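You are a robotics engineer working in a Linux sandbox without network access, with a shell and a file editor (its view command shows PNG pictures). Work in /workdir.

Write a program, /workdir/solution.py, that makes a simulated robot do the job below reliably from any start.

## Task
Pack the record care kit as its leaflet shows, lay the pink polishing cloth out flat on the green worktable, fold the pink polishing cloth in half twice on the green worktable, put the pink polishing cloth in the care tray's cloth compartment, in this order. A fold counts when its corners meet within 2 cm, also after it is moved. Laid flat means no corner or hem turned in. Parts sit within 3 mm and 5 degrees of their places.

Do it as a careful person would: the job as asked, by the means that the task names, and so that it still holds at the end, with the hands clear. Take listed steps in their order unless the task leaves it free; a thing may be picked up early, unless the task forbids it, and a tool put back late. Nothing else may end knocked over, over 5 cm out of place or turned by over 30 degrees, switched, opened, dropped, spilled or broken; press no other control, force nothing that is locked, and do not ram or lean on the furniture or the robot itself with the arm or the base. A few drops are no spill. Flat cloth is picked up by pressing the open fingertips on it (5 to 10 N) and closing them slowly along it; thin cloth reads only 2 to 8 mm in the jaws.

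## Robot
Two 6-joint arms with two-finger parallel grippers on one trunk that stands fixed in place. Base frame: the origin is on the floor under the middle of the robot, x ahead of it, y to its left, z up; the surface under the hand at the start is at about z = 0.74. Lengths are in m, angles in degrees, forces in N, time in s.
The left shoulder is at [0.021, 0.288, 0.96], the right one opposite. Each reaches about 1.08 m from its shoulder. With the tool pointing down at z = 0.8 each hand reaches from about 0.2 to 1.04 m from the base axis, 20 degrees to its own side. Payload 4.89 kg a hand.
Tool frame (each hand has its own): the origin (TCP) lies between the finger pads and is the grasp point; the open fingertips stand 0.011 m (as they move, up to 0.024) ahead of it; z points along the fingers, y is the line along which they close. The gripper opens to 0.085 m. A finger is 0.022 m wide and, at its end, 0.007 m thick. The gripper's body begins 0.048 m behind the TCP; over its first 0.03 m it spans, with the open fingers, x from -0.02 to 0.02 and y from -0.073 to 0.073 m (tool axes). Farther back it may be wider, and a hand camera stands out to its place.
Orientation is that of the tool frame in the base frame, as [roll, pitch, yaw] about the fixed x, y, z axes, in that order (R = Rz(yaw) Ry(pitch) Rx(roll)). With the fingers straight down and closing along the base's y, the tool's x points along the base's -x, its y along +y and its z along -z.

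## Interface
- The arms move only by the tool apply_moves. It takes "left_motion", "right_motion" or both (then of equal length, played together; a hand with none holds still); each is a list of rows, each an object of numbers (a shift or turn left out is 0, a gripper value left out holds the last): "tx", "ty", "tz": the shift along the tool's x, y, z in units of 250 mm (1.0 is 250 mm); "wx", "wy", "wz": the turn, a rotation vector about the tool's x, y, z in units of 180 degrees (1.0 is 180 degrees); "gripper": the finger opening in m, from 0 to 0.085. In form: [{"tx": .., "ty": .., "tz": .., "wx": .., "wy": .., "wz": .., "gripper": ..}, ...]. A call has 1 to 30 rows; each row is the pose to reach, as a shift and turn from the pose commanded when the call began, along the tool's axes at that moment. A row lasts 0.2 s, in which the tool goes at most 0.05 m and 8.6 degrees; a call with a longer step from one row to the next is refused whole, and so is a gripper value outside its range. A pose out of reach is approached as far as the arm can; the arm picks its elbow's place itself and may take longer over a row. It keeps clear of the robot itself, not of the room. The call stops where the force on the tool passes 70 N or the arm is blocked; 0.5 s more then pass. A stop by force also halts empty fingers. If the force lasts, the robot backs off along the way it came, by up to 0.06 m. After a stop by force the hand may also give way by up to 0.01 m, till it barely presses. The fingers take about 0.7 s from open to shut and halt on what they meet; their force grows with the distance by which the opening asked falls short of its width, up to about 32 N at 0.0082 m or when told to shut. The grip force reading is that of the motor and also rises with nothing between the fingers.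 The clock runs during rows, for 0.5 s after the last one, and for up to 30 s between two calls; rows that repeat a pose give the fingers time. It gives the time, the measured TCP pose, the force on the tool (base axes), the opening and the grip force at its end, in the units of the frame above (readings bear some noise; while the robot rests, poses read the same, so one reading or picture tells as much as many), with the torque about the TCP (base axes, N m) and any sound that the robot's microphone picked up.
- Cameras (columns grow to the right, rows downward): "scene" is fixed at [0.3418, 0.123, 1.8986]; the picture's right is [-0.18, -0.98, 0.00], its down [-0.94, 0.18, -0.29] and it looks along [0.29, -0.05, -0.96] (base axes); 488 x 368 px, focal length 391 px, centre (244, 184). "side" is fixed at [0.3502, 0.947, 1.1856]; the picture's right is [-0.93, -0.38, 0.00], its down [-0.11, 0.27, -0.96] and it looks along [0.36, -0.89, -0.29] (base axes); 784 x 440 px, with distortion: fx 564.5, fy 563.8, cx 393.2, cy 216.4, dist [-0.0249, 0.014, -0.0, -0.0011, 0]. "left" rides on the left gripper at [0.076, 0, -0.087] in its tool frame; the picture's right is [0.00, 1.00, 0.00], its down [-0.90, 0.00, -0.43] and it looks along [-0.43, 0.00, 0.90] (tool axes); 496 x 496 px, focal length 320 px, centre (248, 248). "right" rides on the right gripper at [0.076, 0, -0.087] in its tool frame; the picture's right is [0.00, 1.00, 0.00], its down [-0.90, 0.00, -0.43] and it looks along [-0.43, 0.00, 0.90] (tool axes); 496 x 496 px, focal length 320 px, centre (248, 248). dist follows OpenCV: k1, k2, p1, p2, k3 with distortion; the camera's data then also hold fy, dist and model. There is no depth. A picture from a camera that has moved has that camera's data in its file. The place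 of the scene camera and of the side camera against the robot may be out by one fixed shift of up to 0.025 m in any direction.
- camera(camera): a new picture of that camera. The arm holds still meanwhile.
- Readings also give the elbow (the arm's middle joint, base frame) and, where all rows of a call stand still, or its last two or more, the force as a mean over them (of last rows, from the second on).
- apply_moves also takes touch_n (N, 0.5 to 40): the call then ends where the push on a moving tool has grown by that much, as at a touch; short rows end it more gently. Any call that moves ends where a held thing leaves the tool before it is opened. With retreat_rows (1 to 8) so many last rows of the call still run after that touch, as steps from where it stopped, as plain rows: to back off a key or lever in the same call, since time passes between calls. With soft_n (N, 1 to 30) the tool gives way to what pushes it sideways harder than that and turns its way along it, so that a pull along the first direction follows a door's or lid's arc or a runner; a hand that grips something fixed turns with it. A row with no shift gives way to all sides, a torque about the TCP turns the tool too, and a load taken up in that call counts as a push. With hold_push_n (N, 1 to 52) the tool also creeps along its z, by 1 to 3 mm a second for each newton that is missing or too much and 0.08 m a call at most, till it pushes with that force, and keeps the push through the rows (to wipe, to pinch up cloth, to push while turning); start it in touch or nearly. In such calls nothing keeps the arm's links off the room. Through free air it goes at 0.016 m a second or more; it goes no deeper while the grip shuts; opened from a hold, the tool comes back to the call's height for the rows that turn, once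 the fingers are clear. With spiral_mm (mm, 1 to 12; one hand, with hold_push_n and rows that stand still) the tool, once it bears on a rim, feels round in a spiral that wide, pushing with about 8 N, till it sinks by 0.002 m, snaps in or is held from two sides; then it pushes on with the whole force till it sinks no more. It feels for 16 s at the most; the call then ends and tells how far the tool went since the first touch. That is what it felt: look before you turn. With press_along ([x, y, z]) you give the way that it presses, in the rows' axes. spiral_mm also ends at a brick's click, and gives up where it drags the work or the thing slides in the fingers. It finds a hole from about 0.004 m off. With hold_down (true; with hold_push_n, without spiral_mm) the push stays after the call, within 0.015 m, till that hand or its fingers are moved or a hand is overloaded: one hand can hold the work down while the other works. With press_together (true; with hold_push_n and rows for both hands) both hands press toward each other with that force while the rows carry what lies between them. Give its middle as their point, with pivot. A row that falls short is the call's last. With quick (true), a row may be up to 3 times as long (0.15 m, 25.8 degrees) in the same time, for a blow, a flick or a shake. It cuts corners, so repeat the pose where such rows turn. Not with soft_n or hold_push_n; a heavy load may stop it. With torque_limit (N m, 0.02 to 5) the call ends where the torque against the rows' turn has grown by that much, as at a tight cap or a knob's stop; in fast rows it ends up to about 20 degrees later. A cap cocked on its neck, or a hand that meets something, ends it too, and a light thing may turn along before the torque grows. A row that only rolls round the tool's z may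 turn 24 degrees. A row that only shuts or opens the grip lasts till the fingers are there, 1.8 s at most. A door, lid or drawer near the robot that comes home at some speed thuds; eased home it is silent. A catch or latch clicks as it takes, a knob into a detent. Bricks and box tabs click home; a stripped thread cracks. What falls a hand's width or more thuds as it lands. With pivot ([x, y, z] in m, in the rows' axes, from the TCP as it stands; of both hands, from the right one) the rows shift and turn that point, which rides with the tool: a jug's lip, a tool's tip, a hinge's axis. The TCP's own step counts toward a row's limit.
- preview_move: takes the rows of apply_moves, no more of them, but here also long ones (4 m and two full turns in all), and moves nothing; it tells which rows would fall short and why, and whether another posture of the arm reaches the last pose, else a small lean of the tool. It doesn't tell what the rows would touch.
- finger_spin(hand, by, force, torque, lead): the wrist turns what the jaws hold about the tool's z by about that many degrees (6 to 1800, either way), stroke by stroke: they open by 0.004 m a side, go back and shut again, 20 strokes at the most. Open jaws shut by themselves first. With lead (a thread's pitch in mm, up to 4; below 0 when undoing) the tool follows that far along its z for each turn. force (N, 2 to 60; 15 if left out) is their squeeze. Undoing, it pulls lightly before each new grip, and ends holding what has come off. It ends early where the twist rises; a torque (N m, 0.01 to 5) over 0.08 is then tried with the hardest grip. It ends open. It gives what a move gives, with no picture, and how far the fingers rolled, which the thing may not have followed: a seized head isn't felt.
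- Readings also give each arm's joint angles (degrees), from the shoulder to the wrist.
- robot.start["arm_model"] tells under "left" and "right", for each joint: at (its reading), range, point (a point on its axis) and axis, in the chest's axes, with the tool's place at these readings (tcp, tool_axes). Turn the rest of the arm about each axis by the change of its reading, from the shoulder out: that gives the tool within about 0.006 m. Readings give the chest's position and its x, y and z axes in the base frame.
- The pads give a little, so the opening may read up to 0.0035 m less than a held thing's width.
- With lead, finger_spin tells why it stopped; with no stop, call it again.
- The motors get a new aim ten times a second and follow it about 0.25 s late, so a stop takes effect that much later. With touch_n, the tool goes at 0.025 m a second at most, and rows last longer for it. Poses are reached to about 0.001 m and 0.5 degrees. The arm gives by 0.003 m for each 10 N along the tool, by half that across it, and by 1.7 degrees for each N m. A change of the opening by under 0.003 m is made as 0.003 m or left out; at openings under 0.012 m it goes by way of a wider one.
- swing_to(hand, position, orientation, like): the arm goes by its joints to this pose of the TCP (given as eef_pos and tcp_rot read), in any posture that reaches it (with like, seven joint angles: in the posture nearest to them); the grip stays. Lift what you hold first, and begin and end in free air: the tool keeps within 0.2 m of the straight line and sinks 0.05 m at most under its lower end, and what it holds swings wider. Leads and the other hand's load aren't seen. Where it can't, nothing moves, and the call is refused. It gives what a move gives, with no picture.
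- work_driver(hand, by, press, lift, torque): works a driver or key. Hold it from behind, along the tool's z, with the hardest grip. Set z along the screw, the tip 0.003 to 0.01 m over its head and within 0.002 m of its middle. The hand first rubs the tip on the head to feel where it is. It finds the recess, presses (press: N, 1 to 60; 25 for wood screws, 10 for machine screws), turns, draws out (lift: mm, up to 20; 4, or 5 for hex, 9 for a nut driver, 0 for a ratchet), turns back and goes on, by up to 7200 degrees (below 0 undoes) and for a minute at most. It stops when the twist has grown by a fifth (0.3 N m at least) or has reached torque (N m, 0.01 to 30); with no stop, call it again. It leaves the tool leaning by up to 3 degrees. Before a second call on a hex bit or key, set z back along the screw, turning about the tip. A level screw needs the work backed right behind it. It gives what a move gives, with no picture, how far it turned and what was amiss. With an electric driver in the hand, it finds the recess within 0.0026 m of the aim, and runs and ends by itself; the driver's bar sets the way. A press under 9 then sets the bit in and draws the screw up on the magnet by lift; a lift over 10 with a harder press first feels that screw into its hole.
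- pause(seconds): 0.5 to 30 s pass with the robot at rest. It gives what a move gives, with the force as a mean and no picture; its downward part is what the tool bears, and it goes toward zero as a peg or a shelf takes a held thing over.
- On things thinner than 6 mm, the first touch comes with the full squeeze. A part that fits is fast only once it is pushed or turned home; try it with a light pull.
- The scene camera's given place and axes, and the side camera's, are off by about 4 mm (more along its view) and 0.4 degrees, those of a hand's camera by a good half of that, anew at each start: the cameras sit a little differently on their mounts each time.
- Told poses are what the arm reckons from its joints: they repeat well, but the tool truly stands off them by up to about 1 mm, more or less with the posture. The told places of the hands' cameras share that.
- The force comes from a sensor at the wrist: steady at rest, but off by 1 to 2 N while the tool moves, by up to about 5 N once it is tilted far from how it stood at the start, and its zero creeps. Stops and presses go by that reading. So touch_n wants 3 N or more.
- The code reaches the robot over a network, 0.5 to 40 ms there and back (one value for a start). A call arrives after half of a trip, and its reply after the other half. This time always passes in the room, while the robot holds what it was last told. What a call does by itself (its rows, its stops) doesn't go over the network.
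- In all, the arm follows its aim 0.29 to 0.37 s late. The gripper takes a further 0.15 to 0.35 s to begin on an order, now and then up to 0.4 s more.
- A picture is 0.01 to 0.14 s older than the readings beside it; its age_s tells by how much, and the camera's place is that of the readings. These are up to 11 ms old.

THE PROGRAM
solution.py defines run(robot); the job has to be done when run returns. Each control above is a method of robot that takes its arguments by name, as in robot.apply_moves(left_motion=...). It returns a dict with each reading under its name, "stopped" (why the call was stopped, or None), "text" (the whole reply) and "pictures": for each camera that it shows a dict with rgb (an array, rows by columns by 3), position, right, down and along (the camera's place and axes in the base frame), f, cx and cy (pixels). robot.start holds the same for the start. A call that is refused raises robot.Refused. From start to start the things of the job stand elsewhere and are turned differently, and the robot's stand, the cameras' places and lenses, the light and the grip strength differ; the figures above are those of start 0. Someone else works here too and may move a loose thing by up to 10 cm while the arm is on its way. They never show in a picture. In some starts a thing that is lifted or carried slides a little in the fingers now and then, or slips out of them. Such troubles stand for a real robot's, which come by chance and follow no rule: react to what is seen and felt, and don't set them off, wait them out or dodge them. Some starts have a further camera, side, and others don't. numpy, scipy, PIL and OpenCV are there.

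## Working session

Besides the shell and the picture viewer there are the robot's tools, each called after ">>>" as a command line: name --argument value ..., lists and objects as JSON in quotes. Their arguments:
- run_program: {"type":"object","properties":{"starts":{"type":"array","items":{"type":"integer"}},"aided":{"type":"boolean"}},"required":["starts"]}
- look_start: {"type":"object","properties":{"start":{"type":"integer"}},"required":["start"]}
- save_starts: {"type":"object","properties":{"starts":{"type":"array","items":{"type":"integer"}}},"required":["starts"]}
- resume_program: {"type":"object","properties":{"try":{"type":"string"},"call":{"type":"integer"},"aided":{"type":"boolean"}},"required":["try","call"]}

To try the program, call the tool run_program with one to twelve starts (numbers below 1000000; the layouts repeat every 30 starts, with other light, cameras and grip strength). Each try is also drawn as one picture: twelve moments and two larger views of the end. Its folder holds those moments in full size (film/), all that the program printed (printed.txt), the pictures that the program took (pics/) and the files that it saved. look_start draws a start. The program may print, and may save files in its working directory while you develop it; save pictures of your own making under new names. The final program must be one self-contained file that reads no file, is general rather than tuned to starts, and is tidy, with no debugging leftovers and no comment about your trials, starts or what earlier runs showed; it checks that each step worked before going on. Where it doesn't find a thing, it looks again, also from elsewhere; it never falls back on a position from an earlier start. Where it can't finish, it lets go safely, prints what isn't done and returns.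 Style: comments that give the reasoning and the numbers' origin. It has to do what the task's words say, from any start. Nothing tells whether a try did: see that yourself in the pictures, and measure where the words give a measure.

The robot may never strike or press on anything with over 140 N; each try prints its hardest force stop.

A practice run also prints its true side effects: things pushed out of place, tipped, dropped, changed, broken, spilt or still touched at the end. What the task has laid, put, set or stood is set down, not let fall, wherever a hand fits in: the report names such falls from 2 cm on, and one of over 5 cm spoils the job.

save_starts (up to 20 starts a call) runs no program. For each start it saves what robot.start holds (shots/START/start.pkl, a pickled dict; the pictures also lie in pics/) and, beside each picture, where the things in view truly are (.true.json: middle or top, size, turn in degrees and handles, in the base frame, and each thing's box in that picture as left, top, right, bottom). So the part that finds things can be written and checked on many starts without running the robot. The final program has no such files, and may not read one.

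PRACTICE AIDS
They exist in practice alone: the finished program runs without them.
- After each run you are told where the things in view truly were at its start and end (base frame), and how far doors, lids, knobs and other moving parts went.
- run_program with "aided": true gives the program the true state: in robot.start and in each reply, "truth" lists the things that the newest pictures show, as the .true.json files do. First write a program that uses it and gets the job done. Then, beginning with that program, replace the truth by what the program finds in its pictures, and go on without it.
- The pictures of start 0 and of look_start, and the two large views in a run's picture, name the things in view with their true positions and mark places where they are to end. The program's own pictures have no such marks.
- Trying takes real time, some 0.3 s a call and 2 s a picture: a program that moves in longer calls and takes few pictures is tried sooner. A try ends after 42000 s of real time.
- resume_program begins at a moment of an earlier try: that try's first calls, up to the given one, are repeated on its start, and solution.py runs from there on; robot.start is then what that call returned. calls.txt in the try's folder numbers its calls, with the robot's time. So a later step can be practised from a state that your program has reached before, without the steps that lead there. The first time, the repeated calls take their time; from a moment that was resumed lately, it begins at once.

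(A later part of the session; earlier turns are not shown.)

```bash
cd /workdir; cat src/60_outline.py; cat dev/n1.py; cat dev/n3.py; cat dev/c0.py; cat dev/sp.py; cat dev/R.sh
```

```text
# ------------------------------------------------------------------------------------------------
# Seeing the cloth
# ------------------------------------------------------------------------------------------------

CLOTH_SIDE = 0.255

# A pointed place of the outline: where its flanks meet, its bisector (pointing off the cloth), its angle,
# the chance that it is one of the cloth's four own corners, and how far round the outline it lies.
Corner = collections.namedtuple("Corner", "tip out angle chance run")


def left_of(vector):
    return np.stack([-vector[..., 1], vector[..., 0]], -1)


def pink_in(view):
    red, green, blue = np.moveaxis(view.smooth + 10, -1, 0)
    return (red > 1.3 * green) & (blue > 0.95 * green) & (red > 1.15 * blue) & (view.clear > 0)


class Outline:
    """The outline of the pink cloth in a view, as points 1 mm apart, anticlockwise on a level plane.

    The cloth is plain, and neither hems nor layers show on it, so all is read from this outline.
    """

    def __init__(self, view, pixels, z):
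        self.view, self.z = view, z
        points = view.on_plane(pixels, z)[:, :2]
        self.area = cv2.contourArea(points.astype(np.float32), oriented=True)
        order = slice(None, None, 1 if self.area > 0 else -1)
        points, self.area = points[order], abs(self.area)
        real = view.sample(cv2.erode(view.clear, np.ones((7, 7)), borderValue=0), pixels[order]) > 0.99
        points = ndimage.gaussian_filter1d(points, 1.0, axis=0, mode="wrap")
        run = np.concatenate([[0], np.cumsum(dist(points[1:], points[:-1]))])
        marks = np.arange(0, run[-1], 0.001)
        self.points = np.column_stack([np.interp(marks, run, values) for values in points.T])
        self.real = np.interp(marks, run, real) > 0.99      # false along the fingers and the picture's border
        self.middle = (self.points.min(0) + self.points.max(0)) / 2

    @classmethod
    def find(cls, view, z=TABLE_Z + 0.002):
        """The largest pink patch in the view, or None. The kit's red and purple parts are far smaller."""
        pink = ndimage.binary_opening(ndimage.binary_fill_holes(pink_in(view)), iterations=1)
        borders, _ = cv2.findContours(pink.astype(np.uint8), cv2.RETR_EXTERNAL, cv2.CHAIN_APPROX_NONE)
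        outlines = [cls(view, border[:, 0].astype(float), z) for border in borders if len(border) > 100]
        return max((outline for outline in outlines if outline.area > 0.003), key=lambda o: o.area, default=None)

    def flank(self, index, way):
        """The 30 mm that leave that point: their middle, their direction, and two signs of a fold there.

        A hem lies flat. A fold is round, so its rim has another sheen than the rest and shades the table.
        """
        points = self.points.take(index + way * np.arange(5, 30), 0, mode="wrap")
        middle = points.mean(0)
        direction = np.linalg.svd(points - middle, full_matrices=False)[2][0]
        direction *= np.sign(direction @ (points[-1] - points[0]))

        def colour(first, last):
            strip = points[3:, None] + way * left_of(direction) * np.arange(first, last + 1)[:, None] / 1000
            pixels = self.view.project(np.insert(strip, 2, self.z, axis=2))
            return np.log(self.view.sample(self.view.smooth, pixels) + 10).mean(1)

        sheen = abs(np.median((colour(3, 5) - colour(10, 16)) @ [1, -1, 0]))
        return middle, direction, sheen, np.median((colour(-22, -14) - colour(-6, -3)).mean(1))

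    def corners(self):
        """The pointed places of the outline."""
        back, ahead = (unit(np.roll(self.points, shift, 0) - self.points) for shift in (18, -18))
        bend = np.degrees(np.arctan2((left_of(-back) * ahead).sum(1), (-back * ahead).sum(1)))
        seen = ndimage.minimum_filter1d(self.real, 41, mode="wrap")
        found = []
        for index in np.flatnonzero((bend == ndimage.maximum_filter1d(bend, 31, mode="wrap")) & (bend > 35) & seen):
            (p, q), (a, b), sheens, shades = zip(self.flank(index, -1), self.flank(index, 1))
            angle, out = angle_between(a, b), -unit(a + b)
            near = self.points.take(index + np.arange(-10, 11), 0, mode="wrap")
            tip = near[(near @ out).argmax()]
            if 30 < angle < 150:
                crossing = p + a * ((q - p) @ left_of(b)) / (a @ left_of(b))
                tip = crossing if dist(crossing, tip) < 0.005 else tip
            # Where a fold ends in a hem the angle is 90 degrees or more, so the sharper, the likelier a corner.
            # The weights are a logistic fit to some 700 labelled points.
            odds = np.exp(1.65 - 0.037 * max(angle, 60) - 0.79 * np.log(max(sheens) + 0.01) - 4.7 * max(max(shades), 0))
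            found.append(Corner(tip, out, angle, odds / (1 + odds), index / 1000))
        return found

    def between(self, a, b):
        """The shorter way along the outline from one corner to another."""
        return abs(wrap(a.run - b.run, len(self.points) / 1000))

    def quad(self):
        """The four outermost points, anticlockwise, for a cloth that lies as a rectangle."""
        box = cv2.boxPoints(cv2.minAreaRect((1000 * self.points).astype(np.float32)))
        outward = toward(bearing(box[1] - box[0]) + 45 + 90 * np.arange(4)).T
        tips = self.points[(self.points @ outward.T).argmax(0)]
        return tips + 0.0015 * outward       # blur rounds off that much

    def axis(self, near):
        """The direction of that pair of its sides which runs nearest to the given one."""
        sides = np.roll(self.quad(), -1, 0) - self.quad()
        ways = unit([sides[0] - sides[2], sides[1] - sides[3], sides[2] - sides[0], sides[3] - sides[1]])
        return ways[(ways @ near).argmax()]

    def edge(self, out):
        """The middle of the side that faces that way: its outermost point within a finger's width.

        A rolled corner or a ripple shortens the side at one end, so the middle is taken from the nearest
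        chord behind it that has the cloth's full length.
        """
        outward, along = self.points @ out, self.points @ left_of(out)
        chords = {depth: along[abs(outward.max() - outward - depth) < 0.003] for depth in np.arange(0.02, 0.11, 0.01)}
        depth = min((depth for depth in chords if len(chords[depth])),
                    key=lambda depth: abs(np.ptp(chords[depth]) - CLOTH_SIDE) + 0.03 * depth)
        middle = (chords[depth].min() + chords[depth].max()) / 2
        return middle * left_of(out) + out * outward[abs(along - middle) < 0.011].max()

    def prong(self, near):
        """What sticks out farthest across a heap's length, on the side that is nearer to that point."""
        middle = self.points.mean(0)
        across = np.linalg.svd(self.points - middle, full_matrices=False)[2][1]
        across *= np.sign(across @ (near - middle))
        tip = self.points[(self.points @ across).argmax()]
        pointed = [corner for corner in self.corners() if dist(corner.tip, tip) < 0.02]
        return min(pointed, key=lambda corner: dist(corner.tip, tip), default=Corner(tip, across, 180, 0.0, 0.0))

    def spans(self):
        """Its extent along its two axes, the smaller first."""
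        return np.sort([np.ptp(self.points @ self.axis(way)) for way in np.eye(2)])

    def sides(self):
        return dist(self.quad(), np.roll(self.quad(), -1, 0))


LIMIT[0] = 1500
import random as _random
ORDER = [0, 1, 2, 3]; AX = [AHEAD]
def look_truth():
    SPY[0].camera('scene'); return np.array(TRUTH['pink polishing cloth']['own_corners']) * 1000, 1000 * (TRUTH['pink polishing cloth']['top_z'] - TABLE_Z)
def now_truth(): return np.array(TRUTH['pink polishing cloth']['own_corners']) * 1000, 1000 * (TRUTH['pink polishing cloth']['top_z'] - TABLE_Z)
def f0(a): return ' '.join('%4.0f' % x for x in a)
def strip_order(u):
    S, top = now_truth(); far = np.argsort(-S[:, :2] @ u)
    a, b = far[:2]; na = [k for k in far[2:] if (k - a) % 2][0]; nb = [k for k in far[2:] if k != na][0]
    ORDER[:] = [a, b, nb, na] if S[a, 2] + S[na, 2] > S[b, 2] + S[nb, 2] else [b, a, na, nb]
    return S[ORDER], top
def rec(tag, cloth):
    u = AX[0]; F, top = now_truth(); F = F[ORDER]; D = F - F[0]
    err = max(dist(a, b) for a in F for b in F)
    log('R', tag, 'v%d' % SPY[0].n, '| al', f0(D[1:, :2] @ u), 'lat', f0(D[1:, :2] @ left_of(u)), 'dz', f0(D[1:, 2]), 'top %.0f' % top, '| err %.0f' % err, 'spans %s' % (1000 * cloth.spans()).round(1), 'real %.0f' % (_time.time() - SPY[0].t0))
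_lf = lies_folded
def lies_folded(cloth, length, tol):
    ok = _lf(cloth, length, tol)
    try:
        if length > 0.2:
            u = AX[0] = -left_of(cloth.axis(LEFT)); S, top = strip_order(u); v = left_of(u)
            log('R strip', ok, 'v%d' % SPY[0].n, 'far', f0([(S[1] - S[0])[:2] @ u, (S[1] - S[0])[:2] @ v]), 'near', f0([(S[2] - S[3])[:2] @ u, (S[2] - S[3])[:2] @ v]), 'top %.0f' % top, 'spans', (1000 * cloth.spans()).round(), 'real %.0f' % (_time.time() - SPY[0].t0))
        else: rec('quarter %s' % ok, cloth)
    except Exception as e: log('R ?', ok, (1000 * cloth.spans()).round())
    return ok
_see3 = ClothHands.see
def see3(self, *a, **k):
    o = _see3(self, *a, **k)
    if len(a) > 1 and a[1] > POCKET_FLOOR:
        rec('tray', o); _pickle.dump((self.bench.tray, self.bench.mount, self.bench.gains), open('tray%d.pkl' % SPY[0].n, 'wb'))
    return o
ClothHands.see = see3
_pa = Stower.put_away
def pa(self, *a):
    ok = _pa(self, *a); log('R put_away', ok); return ok
Stower.put_away = pa
def tell(owner, name, text):
    old = getattr(owner, name)
    def g(self, *a, **k):
        r = old(self, *a, **k); log('R', name, text(self, r, *a)); return r
    setattr(owner, name, g)
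tell(Folder, 'raise_arch', lambda s, r, fold, hems, out: 'None' if r is None else '%s gap %.1f' % ((1000 * (r - hems)).round(), 1000 * s.arms.gap('right')))
tell(Folder, 'clamp_arch', lambda s, r, *a: '%s %.1f' % (r, 1000 * s.arms.gap('left')))
tell(Flattener, 'lay_flat', lambda s, r: 'open %s area %.3f real %.0f' % (TRUTH['pink polishing cloth']['lies_open'], r.area / CLOTH_SIDE ** 2, _time.time() - SPY[0].t0))
_tk = ClothHands.take
def tk(self, *a, **k):
    r = _tk(self, *a, **k)
    if SPY[0].tag.startswith('stow'): log('R stowgrip', r, *['%.1f' % (1000 * self.arms.gap(h)) for h in k if h in HANDS])
    return r
ClothHands.take = tk
trace(Packer, 'pack', enter=True); trace(Packer, 'pick', 'insert', 'set_down', 'all_seated')
LIMIT[0] = 720
def body(r, f): f.finish()
run = guarded(body)
def truth(tag):
    t = TRUTH.get('pink polishing cloth')
    if not t: return np.zeros((4, 3))
    C = np.array(t['own_corners']); d = lambda i, j: '%.0f' % (1000 * dist(C[i], C[j]))
    log('CLOTH', tag, *['%.0f,%.0f,%.0f' % tuple((c - [0, 0, TABLE_Z]) * 1000) for c in C], 'open', t['lies_open'], 'top %.0f' % (1000 * (t['top_z'] - TABLE_Z)), 'd', d(0, 1), d(1, 2), d(2, 3), d(3, 0), 'x', d(0, 2), d(1, 3)); LAST[:] = C; return C
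LAST = np.zeros((4, 3))
def who(tip):
    d = dist(LAST[:, :2], tip); return '*%d' % d.argmin() if d.min() < 0.015 else '-'
_see = ClothHands.see
def see(self, *a, **k):
    o = _see(self, *a, **k); C = truth('see'); q = o.quad()
    log('  OUT sides', (dist(q, np.roll(q, -1, 0)) * 1000).round(), 'span', (1000 * o.spans()).round(), 'area %.3f' % (o.area / CLOTH_SIDE ** 2), 'FLAT' * bool(lies_flat(o)), o.real.all(), *['%.0f,%.0f:%.2f%s' % (*c.tip * 1000, c.chance, who(c.tip)) for c in sorted(o.corners(), key=lambda c: -c.chance)[:5]])
    return o
ClothHands.see = see
_lg = ClothHands.let_go
def lg(self, *hands, **kw):
    SPY[0].camera('scene'); truth('letgo'); _lg(self, *hands, **kw)
ClothHands.let_go = lg
_dr = ClothHands.drape
def dr(self, hands, *a, **kw):
    SPY[0].camera('side' if 'side' in SPY[0].start.get('pictures', {'side': 1}) else 'scene'); truth('hanging')
    log('  GRIP', *['%s:%s/%.0f' % (h[0], dist(LAST, self.tip(h)).argmin(), 1000 * dist(LAST, self.tip(h)).min()) for h in hands], '%.0f' % (1000 * dist(*map(self.tip, HANDS))), a[0])
    return _dr(self, hands, *a, **kw)
ClothHands.drape = dr
_pi = ClothHands.close
def pi(self, hands, **k):
    g = {h: self.arms.gap(h) for h in hands}; _pi(self, hands, **k)
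    if SPY[0].tag.startswith(('fold_twice', 'stow')): SPY[0].camera(list(hands)[0]); truth('taken')
    log('  PINCH', *['%s %.0f,%.0f g%.0f lean%.0f -> %.1f;' % (h[0], *self.tip(h)[:2] * 1000, g[h] * 1000, np.hypot(*self.lean(h)), 1000 * self.arms.gap(h)) for h in hands])
ClothHands.close = pi
_su = ClothHands.survey
def su(self):
    _su(self); log('SPOT', self.spot, self.far_x, TRUTH.get('green worktable', {}).get('top'))
ClothHands.survey = su
trace(Flattener, 'smooth', 'spread', 'pull', 'draw', 'lay_flat', enter=True); trace(Folder, 'fold_once', 'fold_twice', enter=True); trace(Stower, 'stow', 'put_away', enter=True); trace(ClothHands, 'take', 'drape')

def prepare(robot):
    """Stock, the two parts left of the board, survey."""
    r = Spy(robot); SPY.append(r); bench = Bench(r)
    bench.take_stock(); _pickle.dump((bench.mount, bench.tray), open('mount.pkl', 'wb'))
    if not _os.environ.get('NOPACK'):
        packer = Packer(bench)
        for part in [p for p in KIT if TN[p.name].startswith(('silver', 'blue'))]:
            for k in range(1, 5):
                if part not in bench.packed and (part not in bench.loose or part.middle(bench.loose[part])[1] > bench.tray[1, 3] + 0.12 or k > 1): packer.pack(part, k)
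    f = Stower(bench); return r, f
def variant(n, salt=0):
    import zlib
    return zlib.crc32(repr((salt, SPY[0].start['pictures']['scene']['rgb'][::40, ::40].sum())).encode()) % n
def guarded(body):
    def run(robot):
        try: body(*prepare(robot)); log('DONE')
        except GiveUp as e: log('GIVEUP', e)
        except Exception:
            import traceback; log('CRASH', traceback.format_exc())
        SPY[0].camera('scene'); truth('end')
    return run
def cheat():
    """Corner chances and pairs from the truth."""
    def worth(self, c): return (1.0 if dist(LAST[:, :2], c.tip).min() < 0.009 else 0.3 if who(c.tip) != '-' else 0.05) * c.chance * 0.4 ** sum(dist(c.tip, p) < 0.04 for p in self.tried)
    Flattener.worth = worth
    old = Flattener.pairs
    def pairs(self, cloth, corners):
        odd = lambda a, b: (dist(LAST[:, :2], a.tip).argmin() - dist(LAST[:, :2], b.tip).argmin()) % 2
        return sorted([(w * (1 if odd(a, b) else 0.05), a, b) for w, a, b in old(self, cloth, corners)], key=lambda e: -e[0])
    Flattener.pairs = pairs
LIMIT = [4800]
_see2 = ClothHands.see
def see2(self, *a, **k):
    if _time.time() - SPY[0].t0 > LIMIT[0] and SPY[0].tag.startswith('lay_flat'):
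        _see2(self, *a, **k); raise GiveUp('dev time')
    return _see2(self, *a, **k)
ClothHands.see = see2
import sys, glob, re, numpy as np
for run in sorted(f for r in sys.argv[1:] for f in glob.glob(f'/workdir/runs/{r}_start*/log.txt')):
    L = open(run).read().split('\n')
    for i, l in enumerate(L):
        if not l.startswith('> stow'): continue
        try:
            b = next(x for x in L[i::-1] if x.startswith('CLOTH')); j = next(k for k in range(i, len(L)) if L[k].startswith('CLOTH taken')); a = L[j]
            P = lambda x: np.array([[float(v) for v in w.split(',')] for w in x.split()[2:6]])
            h = [x for x in L[i:j] if 'hold_push' in x][0]; pos = eval(h[h.index("('"):].split(') (')[0].rstrip(')') + ')')
            u = np.array([np.cos(np.radians(pos[2][2] - 90)), np.sin(np.radians(pos[2][2] - 90))])
            d = (P(a) - P(b))[:, :2] @ u; t = next(x for x in L[j:] if x.startswith('R tray')); g = next(x for x in L[j:] if x.startswith('R stowgrip')).split()[-1]
            q = next(x for x in L[i::-1] if x.startswith('R quarter') or x.startswith('R pressed'))
            print(run.split('/')[-2], 'moved in', ' '.join('%4.0f' % x for x in d), '| z %.1f' % (1000 * pos[1][2] - 764), 'F', pos[3], 'gap %.1f' % (1000 * pos[4]), g, '| top', re.search(r'top (\d+)', q)[1], 'err', re.search(r'err (\d+)', q)[1], '->', re.search(r'err (\d+)', t)[1], 'spans', re.search(r'\[.*\]', q)[0])
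        except Exception as e: print(run.split('/')[-2], '?', repr(e)[:60])
#!/bin/bash
for r in /workdir/runs/$1*; do echo "== ${r##*/} $(grep -o 'real [0-9]*/[0-9]*' $r/log.txt | tail -1)"; grep -E '^R |GIVEUP|CRASH|Error' $r/log.txt | sed 's/^R / /; s/   */ /g' | grep -E "${2:-.}"; done
```

```bash
cd /workdir; python dev/sp.py 071 072 073 075; ls dev; grep -l "EDGE_PINCH\|drift" dev/*.py
```

```text
071_start960 moved in  -26   -4   -5   -4 | z 2.4 F [-2.2, -2.0, 7.3] gap 4.8 4.4 | top 22 err 24 -> 42 spans [132.7 135.8]
071_start962 moved in    2    2    2    1 | z 2.4 F [-2.8, 1.1, 7.2] gap 6.0 4.8 | top 20 err 18 -> 13 spans [132.2 133.9]
071_start968 moved in    4    4    2    2 | z 2.9 F [-2.6, -1.1, 7.4] gap 5.2 4.8 | top 19 err 16 -> 14 spans [133.2 134.7]
071_start970 moved in    2    4    4    4 | z 2.8 F [-0.6, -0.2, 7.0] gap 4.7 4.4 | top 22 err 27 -> 25 spans [133.9 135.1]
071_start972 moved in   -0   -0   -1   -1 | z 2.2 F [-1.8, -1.0, 8.0] gap 4.8 4.4 | top 22 err 14 -> 14 spans [133.2 135.7]
071_start975 moved in    3    3    4    2 | z 3.2 F [-2.2, -1.2, 6.2] gap 4.0 3.6 | top 21 err 20 -> 13 spans [133.4 135. ]
071_start977 moved in    4   -4    5    3 | z 2.8 F [-1.6, 0.2, 6.8] gap 5.8 4.3 | top 15 err 27 -> 22 spans [130.2 135.5]
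071_start979 moved in    1    1    1    1 | z 2.7 F [-2.1, -1.3, 6.5] gap 4.4 4.1 | top 21 err 18 -> 12 spans [133.  135.9]
071_start982 moved in    4    3    2   -4 | z 2.8 F [-1.3, -0.6, 6.5] gap 4.0 3.6 | top 21 err 21 -> 30 spans [131.5 133.3]
071_start985 moved in    1   -0   -0    1 | z 2.7 F [-3.4, -0.8, 6.8] gap 5.3 4.2 | top 26 err 21 -> 13 spans [133.7 135.7]
071_start988 moved in    2    1    0    0 | z 2.6 F [-2.1, 0.1, 6.8] gap 4.0 3.7 | top 22 err 21 -> 15 spans [133.4 136.2]
072_start907 moved in    3    2    2    1 | z 2.3 F [-1.5, 0.4, 7.6] gap 5.1 4.7 | top 18 err 11 -> 10 spans [133.1 133.9]
072_start909 moved in    5    4    4    5 | z 2.7 F [-1.5, -0.1, 6.7] gap 6.4 4.3 | top 22 err 13 -> 10 spans [134.2 134.4]
072_start911 moved in   -1    1    0    0 | z 3.3 F [-1.7, 0.5, 7.1] gap 4.9 4.6 | top 15 err 9 -> 10 spans [131.4 134.9]
072_start914 moved in    0   -1    3    2 | z 2.6 F [-1.8, -0.6, 7.4] gap 4.4 4.1 | top 17 err 14 -> 11 spans [133.5 133.7]
072_start923 moved in    1   -0   -0   -1 | z 2.6 F [-2.2, 0.7, 6.5] gap 4.8 4.3 | top 16 err 13 -> 12 spans [133.6 134.9]
072_start924 moved in   -0   -0   -0   -0 | z 3.3 F [-2.0, -0.5, 5.9] gap 5.0 4.0 | top 16 err 13 -> 11 spans [131.9 134.7]
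072_start926 moved in    1    1    1    0 | z 2.6 F [-2.2, 0.9, 7.3] gap 4.3 4.1 | top 19 err 16 -> 12 spans [133.4 136. ]
072_start927 moved in    3    1    1    0 | z 3.5 F [-2.9, -0.4, 7.5] gap 5.3 4.7 | top 17 err 11 -> 10 spans [131.3 134.5]
072_start929 moved in    1    1    1   -0 | z 2.8 F [-1.7, -0.4, 7.5] gap 4.6 4.2 | top 22 err 12 -> 10 spans [134.5 135.8]
073_start887 moved in    1    1    1    2 | z 9.2 F [-2.0, 1.0, 7.8] gap 2.8 2.8 | top 34 err 16 -> 9 spans [135.1 137. ]
073_start922 moved in   -7   -7   -7   -6 | z 4.3 F [-1.9, -0.6, 6.6] gap 7.1 4.4 | top 22 err 25 -> 9 spans [129.7 135.5]
073_start932 moved in   -1   -1   -3    1 | z 2.6 F [-1.9, 0.1, 7.2] gap 4.3 4.1 | top 17 err 17 -> 13 spans [135.1 136.6]
073_start940 moved in   -2   -0    1    1 | z 2.9 F [-2.2, -0.1, 5.9] gap 5.0 4.7 | top 17 err 12 -> 10 spans [134.8 136. ]
073_start943 moved in    3    2    0    1 | z 2.8 F [-1.4, -1.4, 7.0] gap 4.9 4.6 | top 21 err 16 -> 10 spans [131.9 134.3]
073_start954 moved in    2    3    2    2 | z 2.3 F [-2.0, -0.8, 6.2] gap 5.3 4.3 | top 20 err 25 -> 13 spans [131.4 134.7]
075_start862 moved in    2   -9    3    3 | z 3.2 F [-0.1, 2.2, 7.4] gap 3.2 3.2 | top 19 err 21 -> 22 spans [135.7 136.5]
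075_start875 moved in  -37   -6   -7   -8 | z 6.7 F [-2.9, -1.6, 7.9] gap 5.6 2.5 | top 25 err 19 -> 46 spans [131.8 140. ]
075_start886 moved in   13   -4   13   12 | z 4.5 F [-1.1, 0.7, 6.1] gap 7.2 4.0 | top 25 err 23 -> 27 spans [131.4 141.5]
075_start892 moved in    7   -8    8    6 | z 6.4 F [-1.6, 0.5, 8.7] gap 6.0 3.2 | top 12 err 15 -> 21 spans [131.2 136. ]
075_start898 moved in  -36   -2   -2   -3 | z 6.5 F [-0.7, -0.2, 6.1] gap 2.8 2.8 | top 22 err 14 -> 42 spans [132.7 136.2]
R.sh
base0.py
base1.py
build.sh
c0.py
c1.py
c2.py
c3.py
c4.py
c5.py
c6.py
cf.py
cg.py
ch.py
cl.sh
clean_076.py
colstat.py
coltab.py
cq.py
crop.py
cs.py
cv.py
cx.py
d2.py
de.py
dl.py
e1.py
e2.py
e3.py
e4.py
e5.py
e6.py
e7.py
e8.py
f1.py
f2.py
f2.sh
f3.py
f4.py
fl.sh
flat.py
fp.py
g1.py
g10.py
g11.py
g2.py
g3.py
g4.py
g5.py
g6.py
g7.py
g8.py
g9.py
gp.py
gs.py
h1.py
h2.py
h3.py
hang.py
idx.py
ins.py
k0.py
k1.py
k2.py
k3.py
k4.py
k5.py
k6.py
left.py
lg.sh
lib.py
lint.py
log.txt
m1.py
md.py
mkq.py
mkr.py
mkstate.py
mock.py
mock2.py
mock3.py
mont.py
mounts.pkl
n1.py
n2.py
n3.py
ov.py
ov.sh
ov2.py
p1.py
p2.py
pc.py
pk.py
prof.py
q0.py
q1.py
qs.py
r0.py
r1.py
r2.py
raw.py
res.sh
rs.sh
s1.py
sh.py
shim.py
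sl.py
sp.py
sq.py
st.py
st2.py
st3.py
st4.py
st5.py
st6.py
state.py
state2.py
sv.py
trace.py
tray_fit.py
tv.py
u1.py
util.py
v1.py
wb.py
x1.py
x10.py
x11.py
x12.py
x2.py
x3.py
x4.py
x5.py
x6.py
x7.py
x8.py
x9.py
zh.py
zs.py
zz.py
dev/c6.py
dev/clean_076.py
dev/k1.py
dev/k3.py
dev/k4.py
dev/k5.py
dev/k6.py
dev/q0.py
```

```bash
cd /workdir/runs; for r in 075_start898 075_start875 071_start960 073_start940; do echo "=== $r"; awk '/^> stow/{c++} c==1' $r/log.txt | sed -n 1,22p | cut -c1-260; done
```

```text
=== 075_start898
> stow 
 [144] apply 9 {'quick': True} real 3/711 t 244.2  ('r', [0.4631, 0.2228, 0.8644], [174.9, 0.1, 101.8], [-0.2, -0.8, 0.3], 0.0404)
 [145] apply 4  real 1/712 t 245.7  ('r', [0.4623, 0.2226, 0.7949], [174.9, 0.1, 101.8], [-0.2, -0.3, 0.6], 0.0404)
 [146] apply 4  real 3/715 t 247.2  ('r', [0.4632, 0.2228, 0.7674], [174.9, 0.1, 101.8], [0.2, -0.5, 0.7], 0.0404)
 [147] apply 13 {'hold_push_n': 7.0} real 19/734 t 251.2  ('r', [0.4799, 0.227, 0.7705], [175.0, -0.2, 101.8], [-0.7, -0.2, 6.1], 0.0028)
 [148] apply 2  real 10/744 t 253.2  ('r', [0.4795, 0.2276, 0.7766], [175.1, -0.1, 101.8], [0.4, -0.8, 0.7], 0.0028)
 [149] pic v035 right stow:
CLOTH taken 532,333,1 577,316,6 576,319,1 564,320,1 open 0.26 top 47 d 48 6 12 35 x 46 14
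  PINCH r 482,228 g40 lean5 -> 2.8;
< take  -> True
R stowgrip True 2.8
 [150] apply 30  real 41/786 t 260.0  ('r', [0.756, 0.006, 0.7987], [-179.8, 0.0, -148.5], [0.0, 0.2, 0.5], 0.0028)
 [151] apply 30  real 37/822 t 266.7  ('r', [0.7787, -0.4595, 0.8111], [-179.7, 0.1, 121.0], [-0.6, 0.5, 1.0], 0.0028)
 [152] apply 7  real 12/835 t 268.8  ('r', [0.716, -0.4471, 0.8253], [179.9, -0.2, 88.2], [0.0, 0.2, 0.5], 0.0028)
 [153] apply 10  real 18/853 t 271.5  ('r', [0.5733, -0.4422, 0.7865], [179.9, 0.1, 88.3], [1.1, -0.7, 5.1], 0.0028)
 [154] apply 5  real 19/871 t 274.5  ('r', [0.5614, -0.4418, 0.7853], [-179.9, 0.1, 88.3], [0.2, 0.5, 0.0], 0.03)
 [155] pic v036 scene stow:
CLOTH letgo 655,-362,16 690,-385,20 689,-384,16 683,-381,16 open 0.29 top 36 d 42 4 7 34 x 40 9
 [156] apply 1  real 5/877 t 275.4  ('r', [0.5614, -0.4418, 0.7852], [-179.9, 0.1, 88.3], [0.0, 0.4, 0.2], 0.03)
 [157] apply 2  real 4/881 t 276.5  ('r', [0.5614, -0.4418, 0.8351], [-179.9, 0.1, 88.3], [-0.3, 0.0, 0.7], 0.03)
< stow  -> None
 [158] apply 2  real 1/882 t 277.6  ('r', [0.5611, -0.4417, 0.8897], [-179.9, 0.1, 88.3], [-0.4, 0.0, 0.4], 0.03)
=== 075_start875
> stow 
 [173] apply 7 {'quick': True} real 2/814 t 290.4  ('r', [0.4634, 0.222, 0.8636], [175.0, 0.2, 100.6], [-0.4, -0.6, 0.2], 0.04)
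 [174] apply 4  real 1/816 t 291.8  ('r', [0.4647, 0.2216, 0.7938], [175.0, 0.1, 100.6], [-0.7, 0.1, 0.3], 0.04)
 [175] apply 4  real 4/820 t 293.3  ('r', [0.4639, 0.2214, 0.7673], [175.0, 0.1, 100.6], [-0.3, -0.2, 0.1], 0.04)
 [176] apply 13 {'hold_push_n': 7.0} real 22/842 t 296.7  ('r', [0.4813, 0.2253, 0.7707], [175.0, -0.2, 100.8], [-2.9, -1.6, 7.9], 0.0056)
 [177] apply 2  real 8/850 t 297.8  ('r', [0.4809, 0.2246, 0.7776], [175.2, -0.2, 100.8], [0.4, 0.6, 1.6], 0.0025)
 [178] pic v037 right stow:
CLOTH taken 531,336,7 573,326,5 572,328,4 554,327,1 open 0.26 top 35 d 43 2 18 25 x 42 19
  PINCH r 483,225 g40 lean5 -> 2.5;
< take  -> True
R stowgrip True 2.5
 [179] apply 28  real 37/887 t 304.1  ('r', [0.5774, 0.0714, 0.8242], [-179.9, 0.3, 179.9], [-0.2, 0.6, 0.0], 0.0025)
 [180] apply 10  real 17/904 t 306.7  ('r', [0.5776, -0.0715, 0.7862], [-180.0, -0.1, 179.9], [-0.3, 2.1, 5.2], 0.0025)
 [181] apply 5  real 21/925 t 309.7  ('r', [0.5772, -0.0834, 0.7844], [-179.8, -0.1, -180.0], [0.0, 1.0, 0.1], 0.0301)
 [182] pic v038 scene stow:
CLOTH letgo 478,-7,45 489,34,25 489,32,23 489,22,16 open 0.27 top 45 d 47 3 12 42 x 46 15
 [183] apply 1  real 6/931 t 310.5  ('r', [0.5772, -0.0834, 0.7844], [-179.8, -0.1, -180.0], [-0.2, 1.2, 0.0], 0.0301)
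 [184] apply 3  real 5/937 t 311.8  ('r', [0.5768, -0.0837, 0.8341], [-179.8, -0.1, -180.0], [0.0, 0.0, -0.8], 0.0301)
< stow  -> None
 [185] apply 2  real 1/937 t 312.8  ('r', [0.5771, -0.0838, 0.89], [-179.8, -0.1, -180.0], [0.0, 0.4, -0.2], 0.0301)
 [186] apply 3 {'quick': True} real 2/939 t 314.8  ('r', [0.6249, -0.029, 0.9393], [179.8, -11.9, -180.0], [1.0, 0.3, -0.4], 0.0853)
 [187] pic v039 right put_away:0
=== 071_start960
> stow 
 [266] apply 8 {'quick': True} real 1/1009 t 433.4  ('r', [0.4909, 0.174, 0.8643], [174.9, 0.2, 104.4], [1.4, -1.3, -0.7], 0.0404)
 [267] apply 4  real 1/1010 t 434.9  ('r', [0.4914, 0.1729, 0.794], [175.0, 0.2, 104.4], [0.7, -0.7, -0.3], 0.0404)
 [268] apply 4  real 2/1012 t 436.3  ('r', [0.4915, 0.1733, 0.7673], [174.9, -0.1, 104.4], [0.4, -0.6, -0.2], 0.0404)
 [269] apply 13 {'hold_push_n': 7.0} real 14/1026 t 440.0  ('r', [0.5085, 0.1787, 0.7664], [174.8, -0.1, 104.3], [-2.2, -2.0, 7.3], 0.0048)
 [270] apply 2  real 5/1031 t 441.1  ('r', [0.5084, 0.1778, 0.7727], [175.0, -0.1, 104.4], [0.0, 0.3, -0.2], 0.0044)
 [271] pic v051 right stow:
CLOTH taken 565,285,3 593,263,17 593,273,2 582,275,1 open 0.26 top 38 d 38 18 11 20 x 30 23
  PINCH r 511,179 g40 lean5 -> 4.4;
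< take  -> True
R stowgrip True 4.4
 [272] apply 30  real 26/1058 t 447.8  ('r', [0.6776, 0.0204, 0.824], [-179.7, 0.0, -179.7], [0.8, -0.7, -0.9], 0.004)
 [273] apply 10  real 12/1070 t 450.4  ('r', [0.6778, -0.1224, 0.7852], [179.9, 0.1, 179.9], [0.9, 0.5, 1.1], 0.0044)
 [274] apply 5  real 7/1078 t 452.5  ('r', [0.6781, -0.1342, 0.784], [179.9, 0.1, 179.9], [1.3, 2.2, -0.4], 0.0292)
 [275] pic v052 scene stow:
CLOTH letgo 596,-34,17 629,-14,33 619,-10,17 618,-17,16 open 0.29 top 35 d 42 19 7 28 x 33 20
 [276] apply 1  real 2/1080 t 453.4  ('r', [0.6781, -0.1342, 0.784], [179.8, 0.1, 180.0], [1.5, 2.0, -0.7], 0.0292)
 [277] apply 3  real 2/1083 t 454.6  ('r', [0.6778, -0.1348, 0.8339], [179.9, 0.0, 179.9], [1.0, -0.6, -0.8], 0.0296)
< stow  -> None
 [278] apply 2  real 1/1083 t 455.7  ('r', [0.6776, -0.1349, 0.8902], [179.9, 0.1, 179.9], [0.2, -0.8, -0.4], 0.0296)
 [279] apply 3 {'quick': True} real 1/1084 t 457.6  ('r', [0.7247, -0.0798, 0.9392], [179.8, -12.1, 179.9], [0.6, -1.7, -0.2], 0.0852)
 [280] pic v053 right put_away:0
=== 073_start940
> stow 
 [164] apply 7 {'quick': True} real 2/803 t 255.8  ('r', [0.4934, 0.1233, 0.8646], [175.3, 0.1, 102.1], [-0.7, 0.2, 0.5], 0.0407)
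 [165] apply 4  real 1/805 t 257.2  ('r', [0.4941, 0.1224, 0.7946], [174.9, -0.1, 102.1], [-0.6, 0.3, 0.9], 0.0407)
 [166] apply 4  real 4/809 t 258.7  ('r', [0.4942, 0.1226, 0.7672], [174.9, -0.1, 102.1], [-0.6, 0.4, 0.0], 0.0407)
 [167] apply 13 {'hold_push_n': 7.0} real 27/835 t 262.9  ('r', [0.5105, 0.1268, 0.7669], [174.8, 0.1, 102.1], [-2.2, -0.1, 5.9], 0.005)
 [168] apply 2  real 7/842 t 264.0  ('r', [0.5113, 0.1267, 0.7746], [175.0, 0.2, 102.1], [-0.3, 0.4, 0.5], 0.0047)
 [169] pic v038 right stow:
CLOTH taken 597,211,1 608,205,4 606,216,4 601,214,5 open 0.25 top 30 d 13 11 5 6 x 11 11
  PINCH r 513,127 g41 lean5 -> 4.7;
< take  -> True
R stowgrip True 4.7
 [170] apply 29  real 37/880 t 270.5  ('r', [0.6273, -0.03, 0.8243], [179.9, 0.0, -179.9], [-0.4, 0.7, -0.2], 0.0043)
 [171] apply 10  real 14/894 t 273.1  ('r', [0.6274, -0.1727, 0.7849], [179.9, 0.0, -179.9], [-0.3, 1.2, 2.1], 0.0047)
 [172] apply 5  real 13/907 t 275.2  ('r', [0.6275, -0.1843, 0.7845], [179.7, 0.0, -179.9], [0.6, 3.6, 0.1], 0.0292)
 [173] pic v039 scene stow:
CLOTH letgo 566,-62,16 572,-55,20 563,-55,20 565,-58,22 open 0.28 top 33 d 10 9 4 7 x 9 8
 [174] apply 1  real 4/912 t 276.1  ('r', [0.6275, -0.1844, 0.7845], [179.7, 0.0, -179.9], [0.3, 3.4, 0.1], 0.0292)
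 [175] apply 3  real 5/918 t 277.3  ('r', [0.6274, -0.1856, 0.8339], [179.9, 0.0, -180.0], [-0.4, 0.5, 0.7], 0.0299)
< stow  -> None
 [176] apply 2  real 1/918 t 278.4  ('r', [0.6271, -0.1852, 0.8899], [179.9, 0.0, -180.0], [-0.4, 0.7, 0.3], 0.0299)
 [177] apply 3 {'quick': True} real 1/920 t 280.3  ('r', [0.6744, -0.1295, 0.9391], [-179.9, -12.3, -179.9], [-0.5, 0.7, 0.5], 0.085)
 [178] pic v040 right put_away:0
```

```bash
cd /workdir; cat src/10_arms.py; cat dev/k5.py dev/k6.py | head -120
```

```text
# ------------------------------------------------------------------------------------------------
# Arms
# ------------------------------------------------------------------------------------------------

DOWN = np.diag([-1.0, 1.0, -1.0])   # fingers down, closing along y, camera on the robot's side
WIDE_OPEN = 0.085
# Lengths read off arm_model. The wrist lies beside the plane of upper arm and forearm.
SHOULDER_Z, ARM_LENGTH, WRIST_OFFSET, WRIST_LINK, WRIST_TO_TCP = 0.96, 0.425 + 0.392, 0.133, 0.100, 0.242
WRIST_RANGE = 168.0                 # the last joint has +-175 degrees
FULL_STRETCH = 0.98                 # beyond this the elbow is so straight that moves fall short


def tool(position, yaw=0.0, lean=(0.0, 0.0)):
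    """Fingers down, turned by yaw; lean is a level vector (degrees long) that the body tips toward."""
    return pose(position, spin([-lean[1], lean[0], 0], np.hypot(*lean)) @ spin(UP, yaw) @ DOWN)


def fingertip(opening):
    """How far the fingertips stand ahead of the TCP: 11 mm open, 24 mm shut, on a 57 mm link's arc."""
    link = 0.05715
    return 0.024 - link * (0.9957 - np.sqrt(1 - ((opening / 2 - 0.0053) / link) ** 2))


class Arms:
    """Moves the hands through base-frame poses. Rows count from the last commanded pose, so that is kept."""

    def __init__(self, robot):
        self.robot = robot
        self.reply = robot.start
        self.axis = {hand: np.array(robot.start["arm_model"][hand]["point"][0][:2]) for hand in HANDS}
        self.aim = {hand: self.pose(hand) for hand in HANDS}

    def pose(self, hand):
        rotation = Rotation.from_euler("xyz", self.reply[hand + "_tcp_rot"], degrees=True)
        return pose(self.reply[hand + "_eef_pos"], rotation.as_matrix())

    def gap(self, hand):
        return self.reply[hand + "_finger_gap"]

    def force(self, hand):
        return np.array(self.reply[hand + "_ft_force"])

    def slack_yaw(self, hand, position):
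        """The yaw at which the wrist's last joint is in the middle of its range there."""
        reach = np.asarray(position)[:2] - self.axis[hand]
        beside = np.degrees(np.arcsin(min(WRIST_OFFSET / np.linalg.norm(reach), 0.9)))
        return bearing(reach) + (beside if hand == "left" else -beside)

    def stretch(self, hand, frame):
        """The share of their joint length that upper arm and forearm have to span for this tool pose."""
        wrist = apply(frame, [0, 0, -WRIST_TO_TCP])
        radius = np.sqrt(max(dist(wrist[:2], self.axis[hand]) ** 2 - WRIST_OFFSET ** 2, 0))
        # The link before the wrist lies in the arm's plane, square to the tool.
        link = WRIST_LINK * unit([-frame[2, 2], frame[:2, 2] @ toward(self.slack_yaw(hand, wrist))])
        return dist([radius, wrist[2] - SHOULDER_Z], link) / ARM_LENGTH

    def split(self, hand, frame):
        """A tool pose's lean (a rotation vector) and its yaw, unwrapped into the wrist's range."""
        lean = swing(UP, -frame[:3, 2])
        middle = self.slack_yaw(hand, frame[:3, 3])
        yaw = bearing(-(lean.T @ frame[:3, 0]))
        return Rotation.from_matrix(lean).as_rotvec(), middle + wrap(yaw - middle)

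    def wrist_allows(self, hand, frame):
        return abs(self.split(hand, frame)[1] - self.slack_yaw(hand, frame[:3, 3])) < WRIST_RANGE

    def rows_needed(self, hand, start, goal, step, turn):
        (lean_a, yaw_a), (lean_b, yaw_b) = self.split(hand, start), self.split(hand, goal)
        sweep = np.degrees(dist(lean_a, lean_b)), abs(yaw_b - yaw_a)
        angle = np.hypot(*sweep) + 0.4 * min(sweep)
        return max(1, int(np.ceil(max(dist(start[:3, 3], goal[:3, 3]) / step, angle / turn))))

    def line(self, hand, start, goal, count):
        """Poses on the straight way to the goal; the yaw goes round the way that the wrist can."""
        (lean_a, yaw_a), (lean_b, yaw_b) = self.split(hand, start), self.split(hand, goal)
        return [pose(start[:3, 3] + s * (goal[:3, 3] - start[:3, 3]),
                     Rotation.from_rotvec(lean_a + s * (lean_b - lean_a)).as_matrix()
                     @ spin(UP, yaw_a + s * (yaw_b - yaw_a)) @ DOWN)
                for s in np.arange(1, count + 1) / count]

    def route(self, goals, step=0.048, turn=8.2):
        """For each hand, poses through its list of goals; both hands reach each goal together."""
        goals = {hand: way if isinstance(way, list) else [way] for hand, way in goals.items()}
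        tracks = {hand: [self.aim[hand]] for hand in goals}
        for leg in zip(*goals.values()):
            count = max(self.rows_needed(hand, tracks[hand][-1], goal, step, turn)
                        for hand, goal in zip(goals, leg))
            for hand, goal in zip(goals, leg):
                tracks[hand] += self.line(hand, tracks[hand][-1], goal, count)
        return {hand: track[1:] for hand, track in tracks.items()}

    def rows(self, hand, track, openings=None):
        rows = []
        for index, frame in enumerate(track):
            change = inverse(self.aim[hand]) @ frame
            values = [*change[:3, 3] / 0.25, *Rotation.from_matrix(change[:3, :3]).as_rotvec() / np.pi]
            rows.append(dict(zip(("tx", "ty", "tz", "wx", "wy", "wz"), map(float, values))))
            if openings is not None and openings[index] is not None:
                rows[-1]["gripper"] = float(np.clip(openings[index], 0.0, WIDE_OPEN))
        return rows

    def play(self, tracks, grip=None, sprung=False, **options):
        """Run the tracks, a pose a row, and tell whether they were run to their end.

        grip gives a hand's opening: one value for all rows, or a list with one for each.
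        With sprung the hands are meant to bear on something, and stay short of their poses.
        """
        count = len(next(iter(tracks.values())))
        openings = {hand: value if isinstance(value, list) else [value] * count
                    for hand, value in (grip or {}).items()}
        for first in range(0, count, 30):
            chunk = slice(first, first + 30)
            motions = {hand + "_motion": self.rows(hand, track[chunk], openings.get(hand, [None] * count)[chunk])
                       for hand, track in tracks.items()}
            self.reply = self.robot.apply_moves(**motions, **options)
            goals = {hand: track[chunk][-1] for hand, track in tracks.items()}
            if sprung and not self.reply["stopped"]:
                self.aim.update(goals)
                continue
            # A row that falls short ends the call without notice, so the poses are compared.
            arrived = not self.reply["stopped"] and all(
                dist(self.pose(hand)[:3, 3], goal[:3, 3]) < 0.006 and turn_between(self.pose(hand), goal) < 3
                for hand, goal in goals.items())
            # The commanded pose is never told. Readings scatter round it by 0.5 mm, so after a plain
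            # move it is put halfway between goal and reading, and errors die away instead of adding up.
            for hand, goal in goals.items():
                plain = arrived and "hold_push_n" not in options
                self.aim[hand] = self.line(hand, goal, self.pose(hand), 2)[0] if plain else self.pose(hand)
            if not arrived:
                return False
        return True

    def move(self, grip=None, step=0.048, turn=8.2, settle=0, options=None, **goals):
        """Straight moves through the given poses (left=..., right=...), then `settle` rows at rest."""
        tracks = {hand: track + track[-1:] * settle for hand, track in self.route(goals, step, turn).items()}
        return self.play(tracks, grip, **(options or {}))

    def travel(self, grip=None, **goals):
        """A brisk move through free air, with a row at rest so that a picture can follow."""
        return self.move(grip, step=0.075, turn=20.0, settle=1, options={"quick": True}, **goals)

    def set_grip(self, **openings):
        return self.play({hand: [self.aim[hand]] for hand in openings}, openings)

    def can_reach(self, **goals):
        """Whether the hands would get through these poses, by the robot's own preview."""
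        tracks = self.route(goals, step=0.25, turn=60.0)
        reply = self.robot.preview_move(**{hand + "_motion": self.rows(hand, track)
                                           for hand, track in tracks.items()})
        return not any("fall short" in key for key in reply)


LIMIT[0] = 800
EDGE_PINCHES = ((0.006, 0.040), (0.012, 0.050)); STOW_REACH = 0.043
OVER_THE_RIM = OVER_THE_RIM[:-1] + ((STOW_REACH, POCKET_FLOOR + 0.006),)
def moved(tag, S, u, out):
    T = look_truth()[0][ORDER]; SPY[0].camera('left')
    log('R', tag, 'out', f0((T - S)[:, :2] @ out), 'al', f0((T - S)[:, :2] @ u), 'gaps %.1f %.1f' % tuple(1000 * F_[0].arms.gap(h) for h in HANDS))
F_ = []

def hem_side(view, origin, u, out):
    pink = ndimage.binary_opening(pink_in(view), iterations=1)
    P = view.on_plane(np.argwhere(pink)[:, ::-1], TABLE_Z + 0.003)[:, :2] - origin
    a, b = P[np.hypot(*P.T) < 0.17] @ u, P[np.hypot(*P.T) < 0.17] @ out
    hem = np.mean([b[abs(a - at) < 0.008].max() for at in (-0.045, 0.045)])
    near, far = (a[np.argmax(b + sign * a)] for sign in (-1, 1))
    return np.array([hem, (far + near) / 2, (far - near) / 2])
def arch(f, cloth):
    out = cloth.axis(LEFT); u = AX[0] = -left_of(out); heading, way = bearing(out), left_of(out); F_[:] = [f]; arms = f.arms
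    S = strip_order(u)[0]
    v = RNG.choice([0.010, 0.022]); lean = RNG.choice([10, 20]); s = RNG.choice([0.052, 0.066]); depth = RNG.choice([0.002, 0.009]); drag = RNG.choice([0.04, 0.09]); up = 0.024; splay = 8 if v < 0.015 else 12
    log('R arch v%.0f s%.0f depth%.0f drag%.0f' % tuple(1000 * np.array([v, s, depth, drag])), 'lean', lean)
    top = cloth.edge(-out) + v * out; hem = cloth.edge(out) - depth * out
    first = f.pinches('right', heading, [(top, 0.046)], (4 - splay) * out)[0]
    wait = f.pinches('left', heading - 180, [(hem + 0.012 * out, WIDE_OPEN)])[0]
    f.approach(left=wait, right=first)
    before = hem_side(f.bench.look('left'), hem, u, out)
    f.set_down(right=first); _pi(f, ['right'], firmly=True)
    arms.move(step=0.008, turn=5, settle=1, right=with_tip(level(top, TABLE_Z + up), f.yaw('right'), (4 - splay - lean) * out))
    after = hem_side(f.bench.look('left'), hem, u, out); moved('raised', S, u, out); side()
    shift, along, pre = (after - before) * [1, 1, -1]
    opening = np.clip(2 * (s - pre - 0.0035), 0.046, WIDE_OPEN); s = opening / 2 + pre + 0.0035
    log('R seen', f0(1000 * before), '|', f0(1000 * after), 'open %.0f s %.0f' % (1000 * opening, 1000 * s))
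    left = f.pinches('left', heading - 180, [(hem + shift * out + along * u, opening)])[0]
    arms.move(left=shifted(left.frame, 0.07 * UP), grip={'left': opening})
    log('R down', f.set_down(left=left)); SPY[0].camera('left'); f.press(['left'], 10)
    apart, higher = dist(top, hem) - 0.002, s - 0.018
    base = hem + shift * out + along * u
    goal = with_tip(level(base - apart * out, TABLE_Z + 0.004 + higher), f.yaw('right'), -splay * out)
    count = 6; gaps = np.linspace(arms.gap('left'), 0, count + 1)
    steps = [None] + list(gaps[1:] * (gaps[1:] > 0.012)) + [None] * 3
    lefts = [shifted(arms.aim['left'], 0.6 * (fingertip(gap) - fingertip(gaps[0])) * UP) for gap in np.pad(np.maximum(gaps, 0.006), (1, 2), 'edge')]
    rights = [arms.aim['right']] * 2 + arms.line('right', arms.aim['right'], goal, count) + [goal] * 2
    arms.play({'left': lefts, 'right': rights}, {'left': steps}, sprung=True)
    log('R closed', arms.reply['stopped'], '%.1f' % (1000 * arms.gap('left')))
    if arms.reply['stopped']: arms.move(right=goal, grip={'left': 0.0}, settle=3)
    f.lift(HANDS, 0.010); moved('clamped', S, u, out); side()
    if not f.holds(*HANDS): f.let_go(*HANDS); return
    hang = CLOTH_SIDE / 2 - s; yaws = {h: f.yaw(h) for h in HANDS}; lead = 33
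    def both(point, phi):
        plate = np.cos(np.radians(phi)) * UP + np.sin(np.radians(phi)) * level(way)
        return {'left': f.reaching('left', point, yaws['left'], phi * way), 'right': f.reaching('right', point - level(apart * out) + higher * plate, yaws['right'], phi * way - splay * out)}
    def go(poses, **k): return arms.move(**k, **{h: [p[h] for p in poses] for h in HANDS})
    end = f.spot + (0.075 - higher) * way + apart / 2 * out; start = end - (hang + drag) * way; here = f.tip('left')[:2]
    go([both(level(here, TABLE_Z + hang + 0.015), 0)], step=0.025, settle=1); SPY[0].camera('left'); side(); rec('plumb')
    go([both(level(start, TABLE_Z + hang + 0.02), lead)], step=0.03, settle=1); SPY[0].camera('left'); side(); rec('hang')
    go([both(level(start + run * way, TABLE_Z + z), lead) for z, run in trailing(hang, drag, 0.008)[::2]] + [both(level(end, TABLE_Z + 0.008), lead)], step=0.03, settle=1); SPY[0].camera('left'); side(); rec('laid')
    arms.set_grip(left=0.022); arms.move(step=0.02, left=[shifted(arms.aim['left'], level(0.035 * out, 0.004)), shifted(arms.aim['left'], level(0.07 * out, 0.04))]); SPY[0].camera('left'); rec('left off')
    arms.move(step=0.015, right=[f.reaching('right', level(end - apart * out + (higher * np.sin(np.radians(a)) + x) * way, TABLE_Z + 0.006 + higher * np.cos(np.radians(a))), yaws['right'], lead * way - splay * out) for a, x in ((60, 0.002), (90, 0.006))])
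    f.place = end - 0.06 * out
    f.let_go('right')
    cloth = f.see((0.34, 0.42), TABLE_Z + 0.004)
    if rec('free', cloth=cloth) < 30:
        ok = f.put_away(cloth); rec('stowed %s' % ok)
def body(r, f):
    cloth = flat_and_strip(f); SPY[0].tag = 'fold_twice'
    u = -left_of(cloth.axis(LEFT)); rec_strip('strip', u)
    arch(f, cloth)
run = guarded(body)
LIMIT[0] = 800
STOW_REACH = 0.043
OVER_THE_RIM = OVER_THE_RIM[:-1] + ((STOW_REACH, POCKET_FLOOR + 0.006),)
def moved(tag, S, u, out):
    T = look_truth()[0][ORDER]; SPY[0].camera('left')
    log('R', tag, 'out', f0((T - S)[:, :2] @ out), 'al', f0((T - S)[:, :2] @ u), 'gaps %.1f %.1f' % tuple(1000 * F_[0].arms.gap(h) for h in HANDS))
F_ = []; E = {}
def fold_once(self, cloth):
    outs = {hand: cloth.axis(side) for hand, side in SIDES.items()}
    heading, way = bearing(outs["left"]), toward(STRIP_HEADING - 90)
    points = {hand: cloth.edge(out) - 0.010 * out + E[hand] * left_of(outs['left']) for hand, out in outs.items()}
    if self.take(**{hand: self.pinches(hand, heading, [(points[hand], opening) for opening in FOLD_OPENINGS]) for hand in HANDS}):
        self.lay_doubled(heading, STRIP_HEADING, way, self.spot + 0.05 * way, HALF_HANG, drag=0.075)
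    self.let_go(*HANDS)
Folder.fold_once = fold_once; trace(Folder, 'fold_once', enter=True)
def flat_and_strip(f):
    for _ in range(2):
        cloth = f.lay_flat()
        f.fold_once(cloth); cloth = f.see((0.34, 0.42, 0.48), TABLE_Z + 0.002)
        S = strip_order(-left_of(cloth.axis(LEFT)))[0]
        if max(dist(S[0], S[1]), dist(S[2], S[3])) < 24 and cloth.spans()[1] > 0.24 or _os.environ.get('NOPACK'): return cloth
        rec_strip('badstrip', -left_of(cloth.axis(LEFT)))
    raise GiveUp('no strip')
def hem_side(view, origin, u, out):
    pink = ndimage.binary_opening(pink_in(view), iterations=1)
    P = view.on_plane(np.argwhere(pink)[:, ::-1], TABLE_Z + 0.003)[:, :2] - origin
    a, b = P[np.hypot(*P.T) < 0.17] @ u, P[np.hypot(*P.T) < 0.17] @ out
    hem = np.mean([b[abs(a - at) < 0.008].max() for at in (-0.055, 0.055)])
    near, far = (a[np.argmax(b + sign * a)] for sign in (-1, 1))
    return np.array([hem, (far + near) / 2, (far - near) / 2])
def arch(f, cloth):
    global EDGE_PINCHES
    out = cloth.axis(LEFT); u = AX[0] = -left_of(out); heading, way = bearing(out), left_of(out); F_[:] = [f]; arms = f.arms
    S = strip_order(u)[0]
    over = np.clip(((S[1] - S[0] + S[2] - S[3])[:2] @ out) / 2000, 0, 0.016)
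    force = RNG.choice([0, 20]); v = 0.010; lean = 12 if force else 18; s = 0.052; depth = 0.003 + over; drag = 0.07; up = 0.024 if force else 0.034; splay = 8
    EDGE_PINCHES = RNG.choice([((0.006, 0.040), (0.012, 0.050)), ((0.014, 0.050), (0.015, 0.060))])
    log('R arch force', force, 'over %.0f' % (1000 * over), 'stow', EDGE_PINCHES[0], 'spans', (1000 * cloth.spans()).round())
    top = cloth.edge(-out) + v * out; hem = cloth.edge(out) - depth * out
    first = f.pinches('right', heading, [(top, 0.046)], (4 - splay) * out)[0]
    wait = f.pinches('left', heading - 180, [(hem + 0.012 * out, WIDE_OPEN)])[0]
    f.approach(left=wait, right=first)
    before = hem_side(f.bench.look('left'), hem, u, out)
    f.set_down(right=first); _pi(f, ['right'], firmly=True)
    arms.move(step=0.008, turn=5, settle=1, right=with_tip(level(top, TABLE_Z + up), f.yaw('right'), (4 - splay - lean) * out))
    after = hem_side(f.bench.look('left'), hem, u, out); moved('raised', S, u, out); side()
    shift, along, pre = (after - before) * [1, 1, -1]
    opening = np.clip(2 * (s - pre - 0.0035), 0.046, WIDE_OPEN) if force else 0.075
    s = opening / 2 + pre + 0.0035 if force else 0.056
    log('R seen', f0(1000 * before), '|', f0(1000 * after), 'open %.0f s %.0f' % (1000 * opening, 1000 * s))
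    base = hem + shift * out + along * u
    left = f.pinches('left', heading - 180, [(base, opening)])[0]
    arms.move(left=shifted(left.frame, 0.07 * UP), grip={'left': opening})
```

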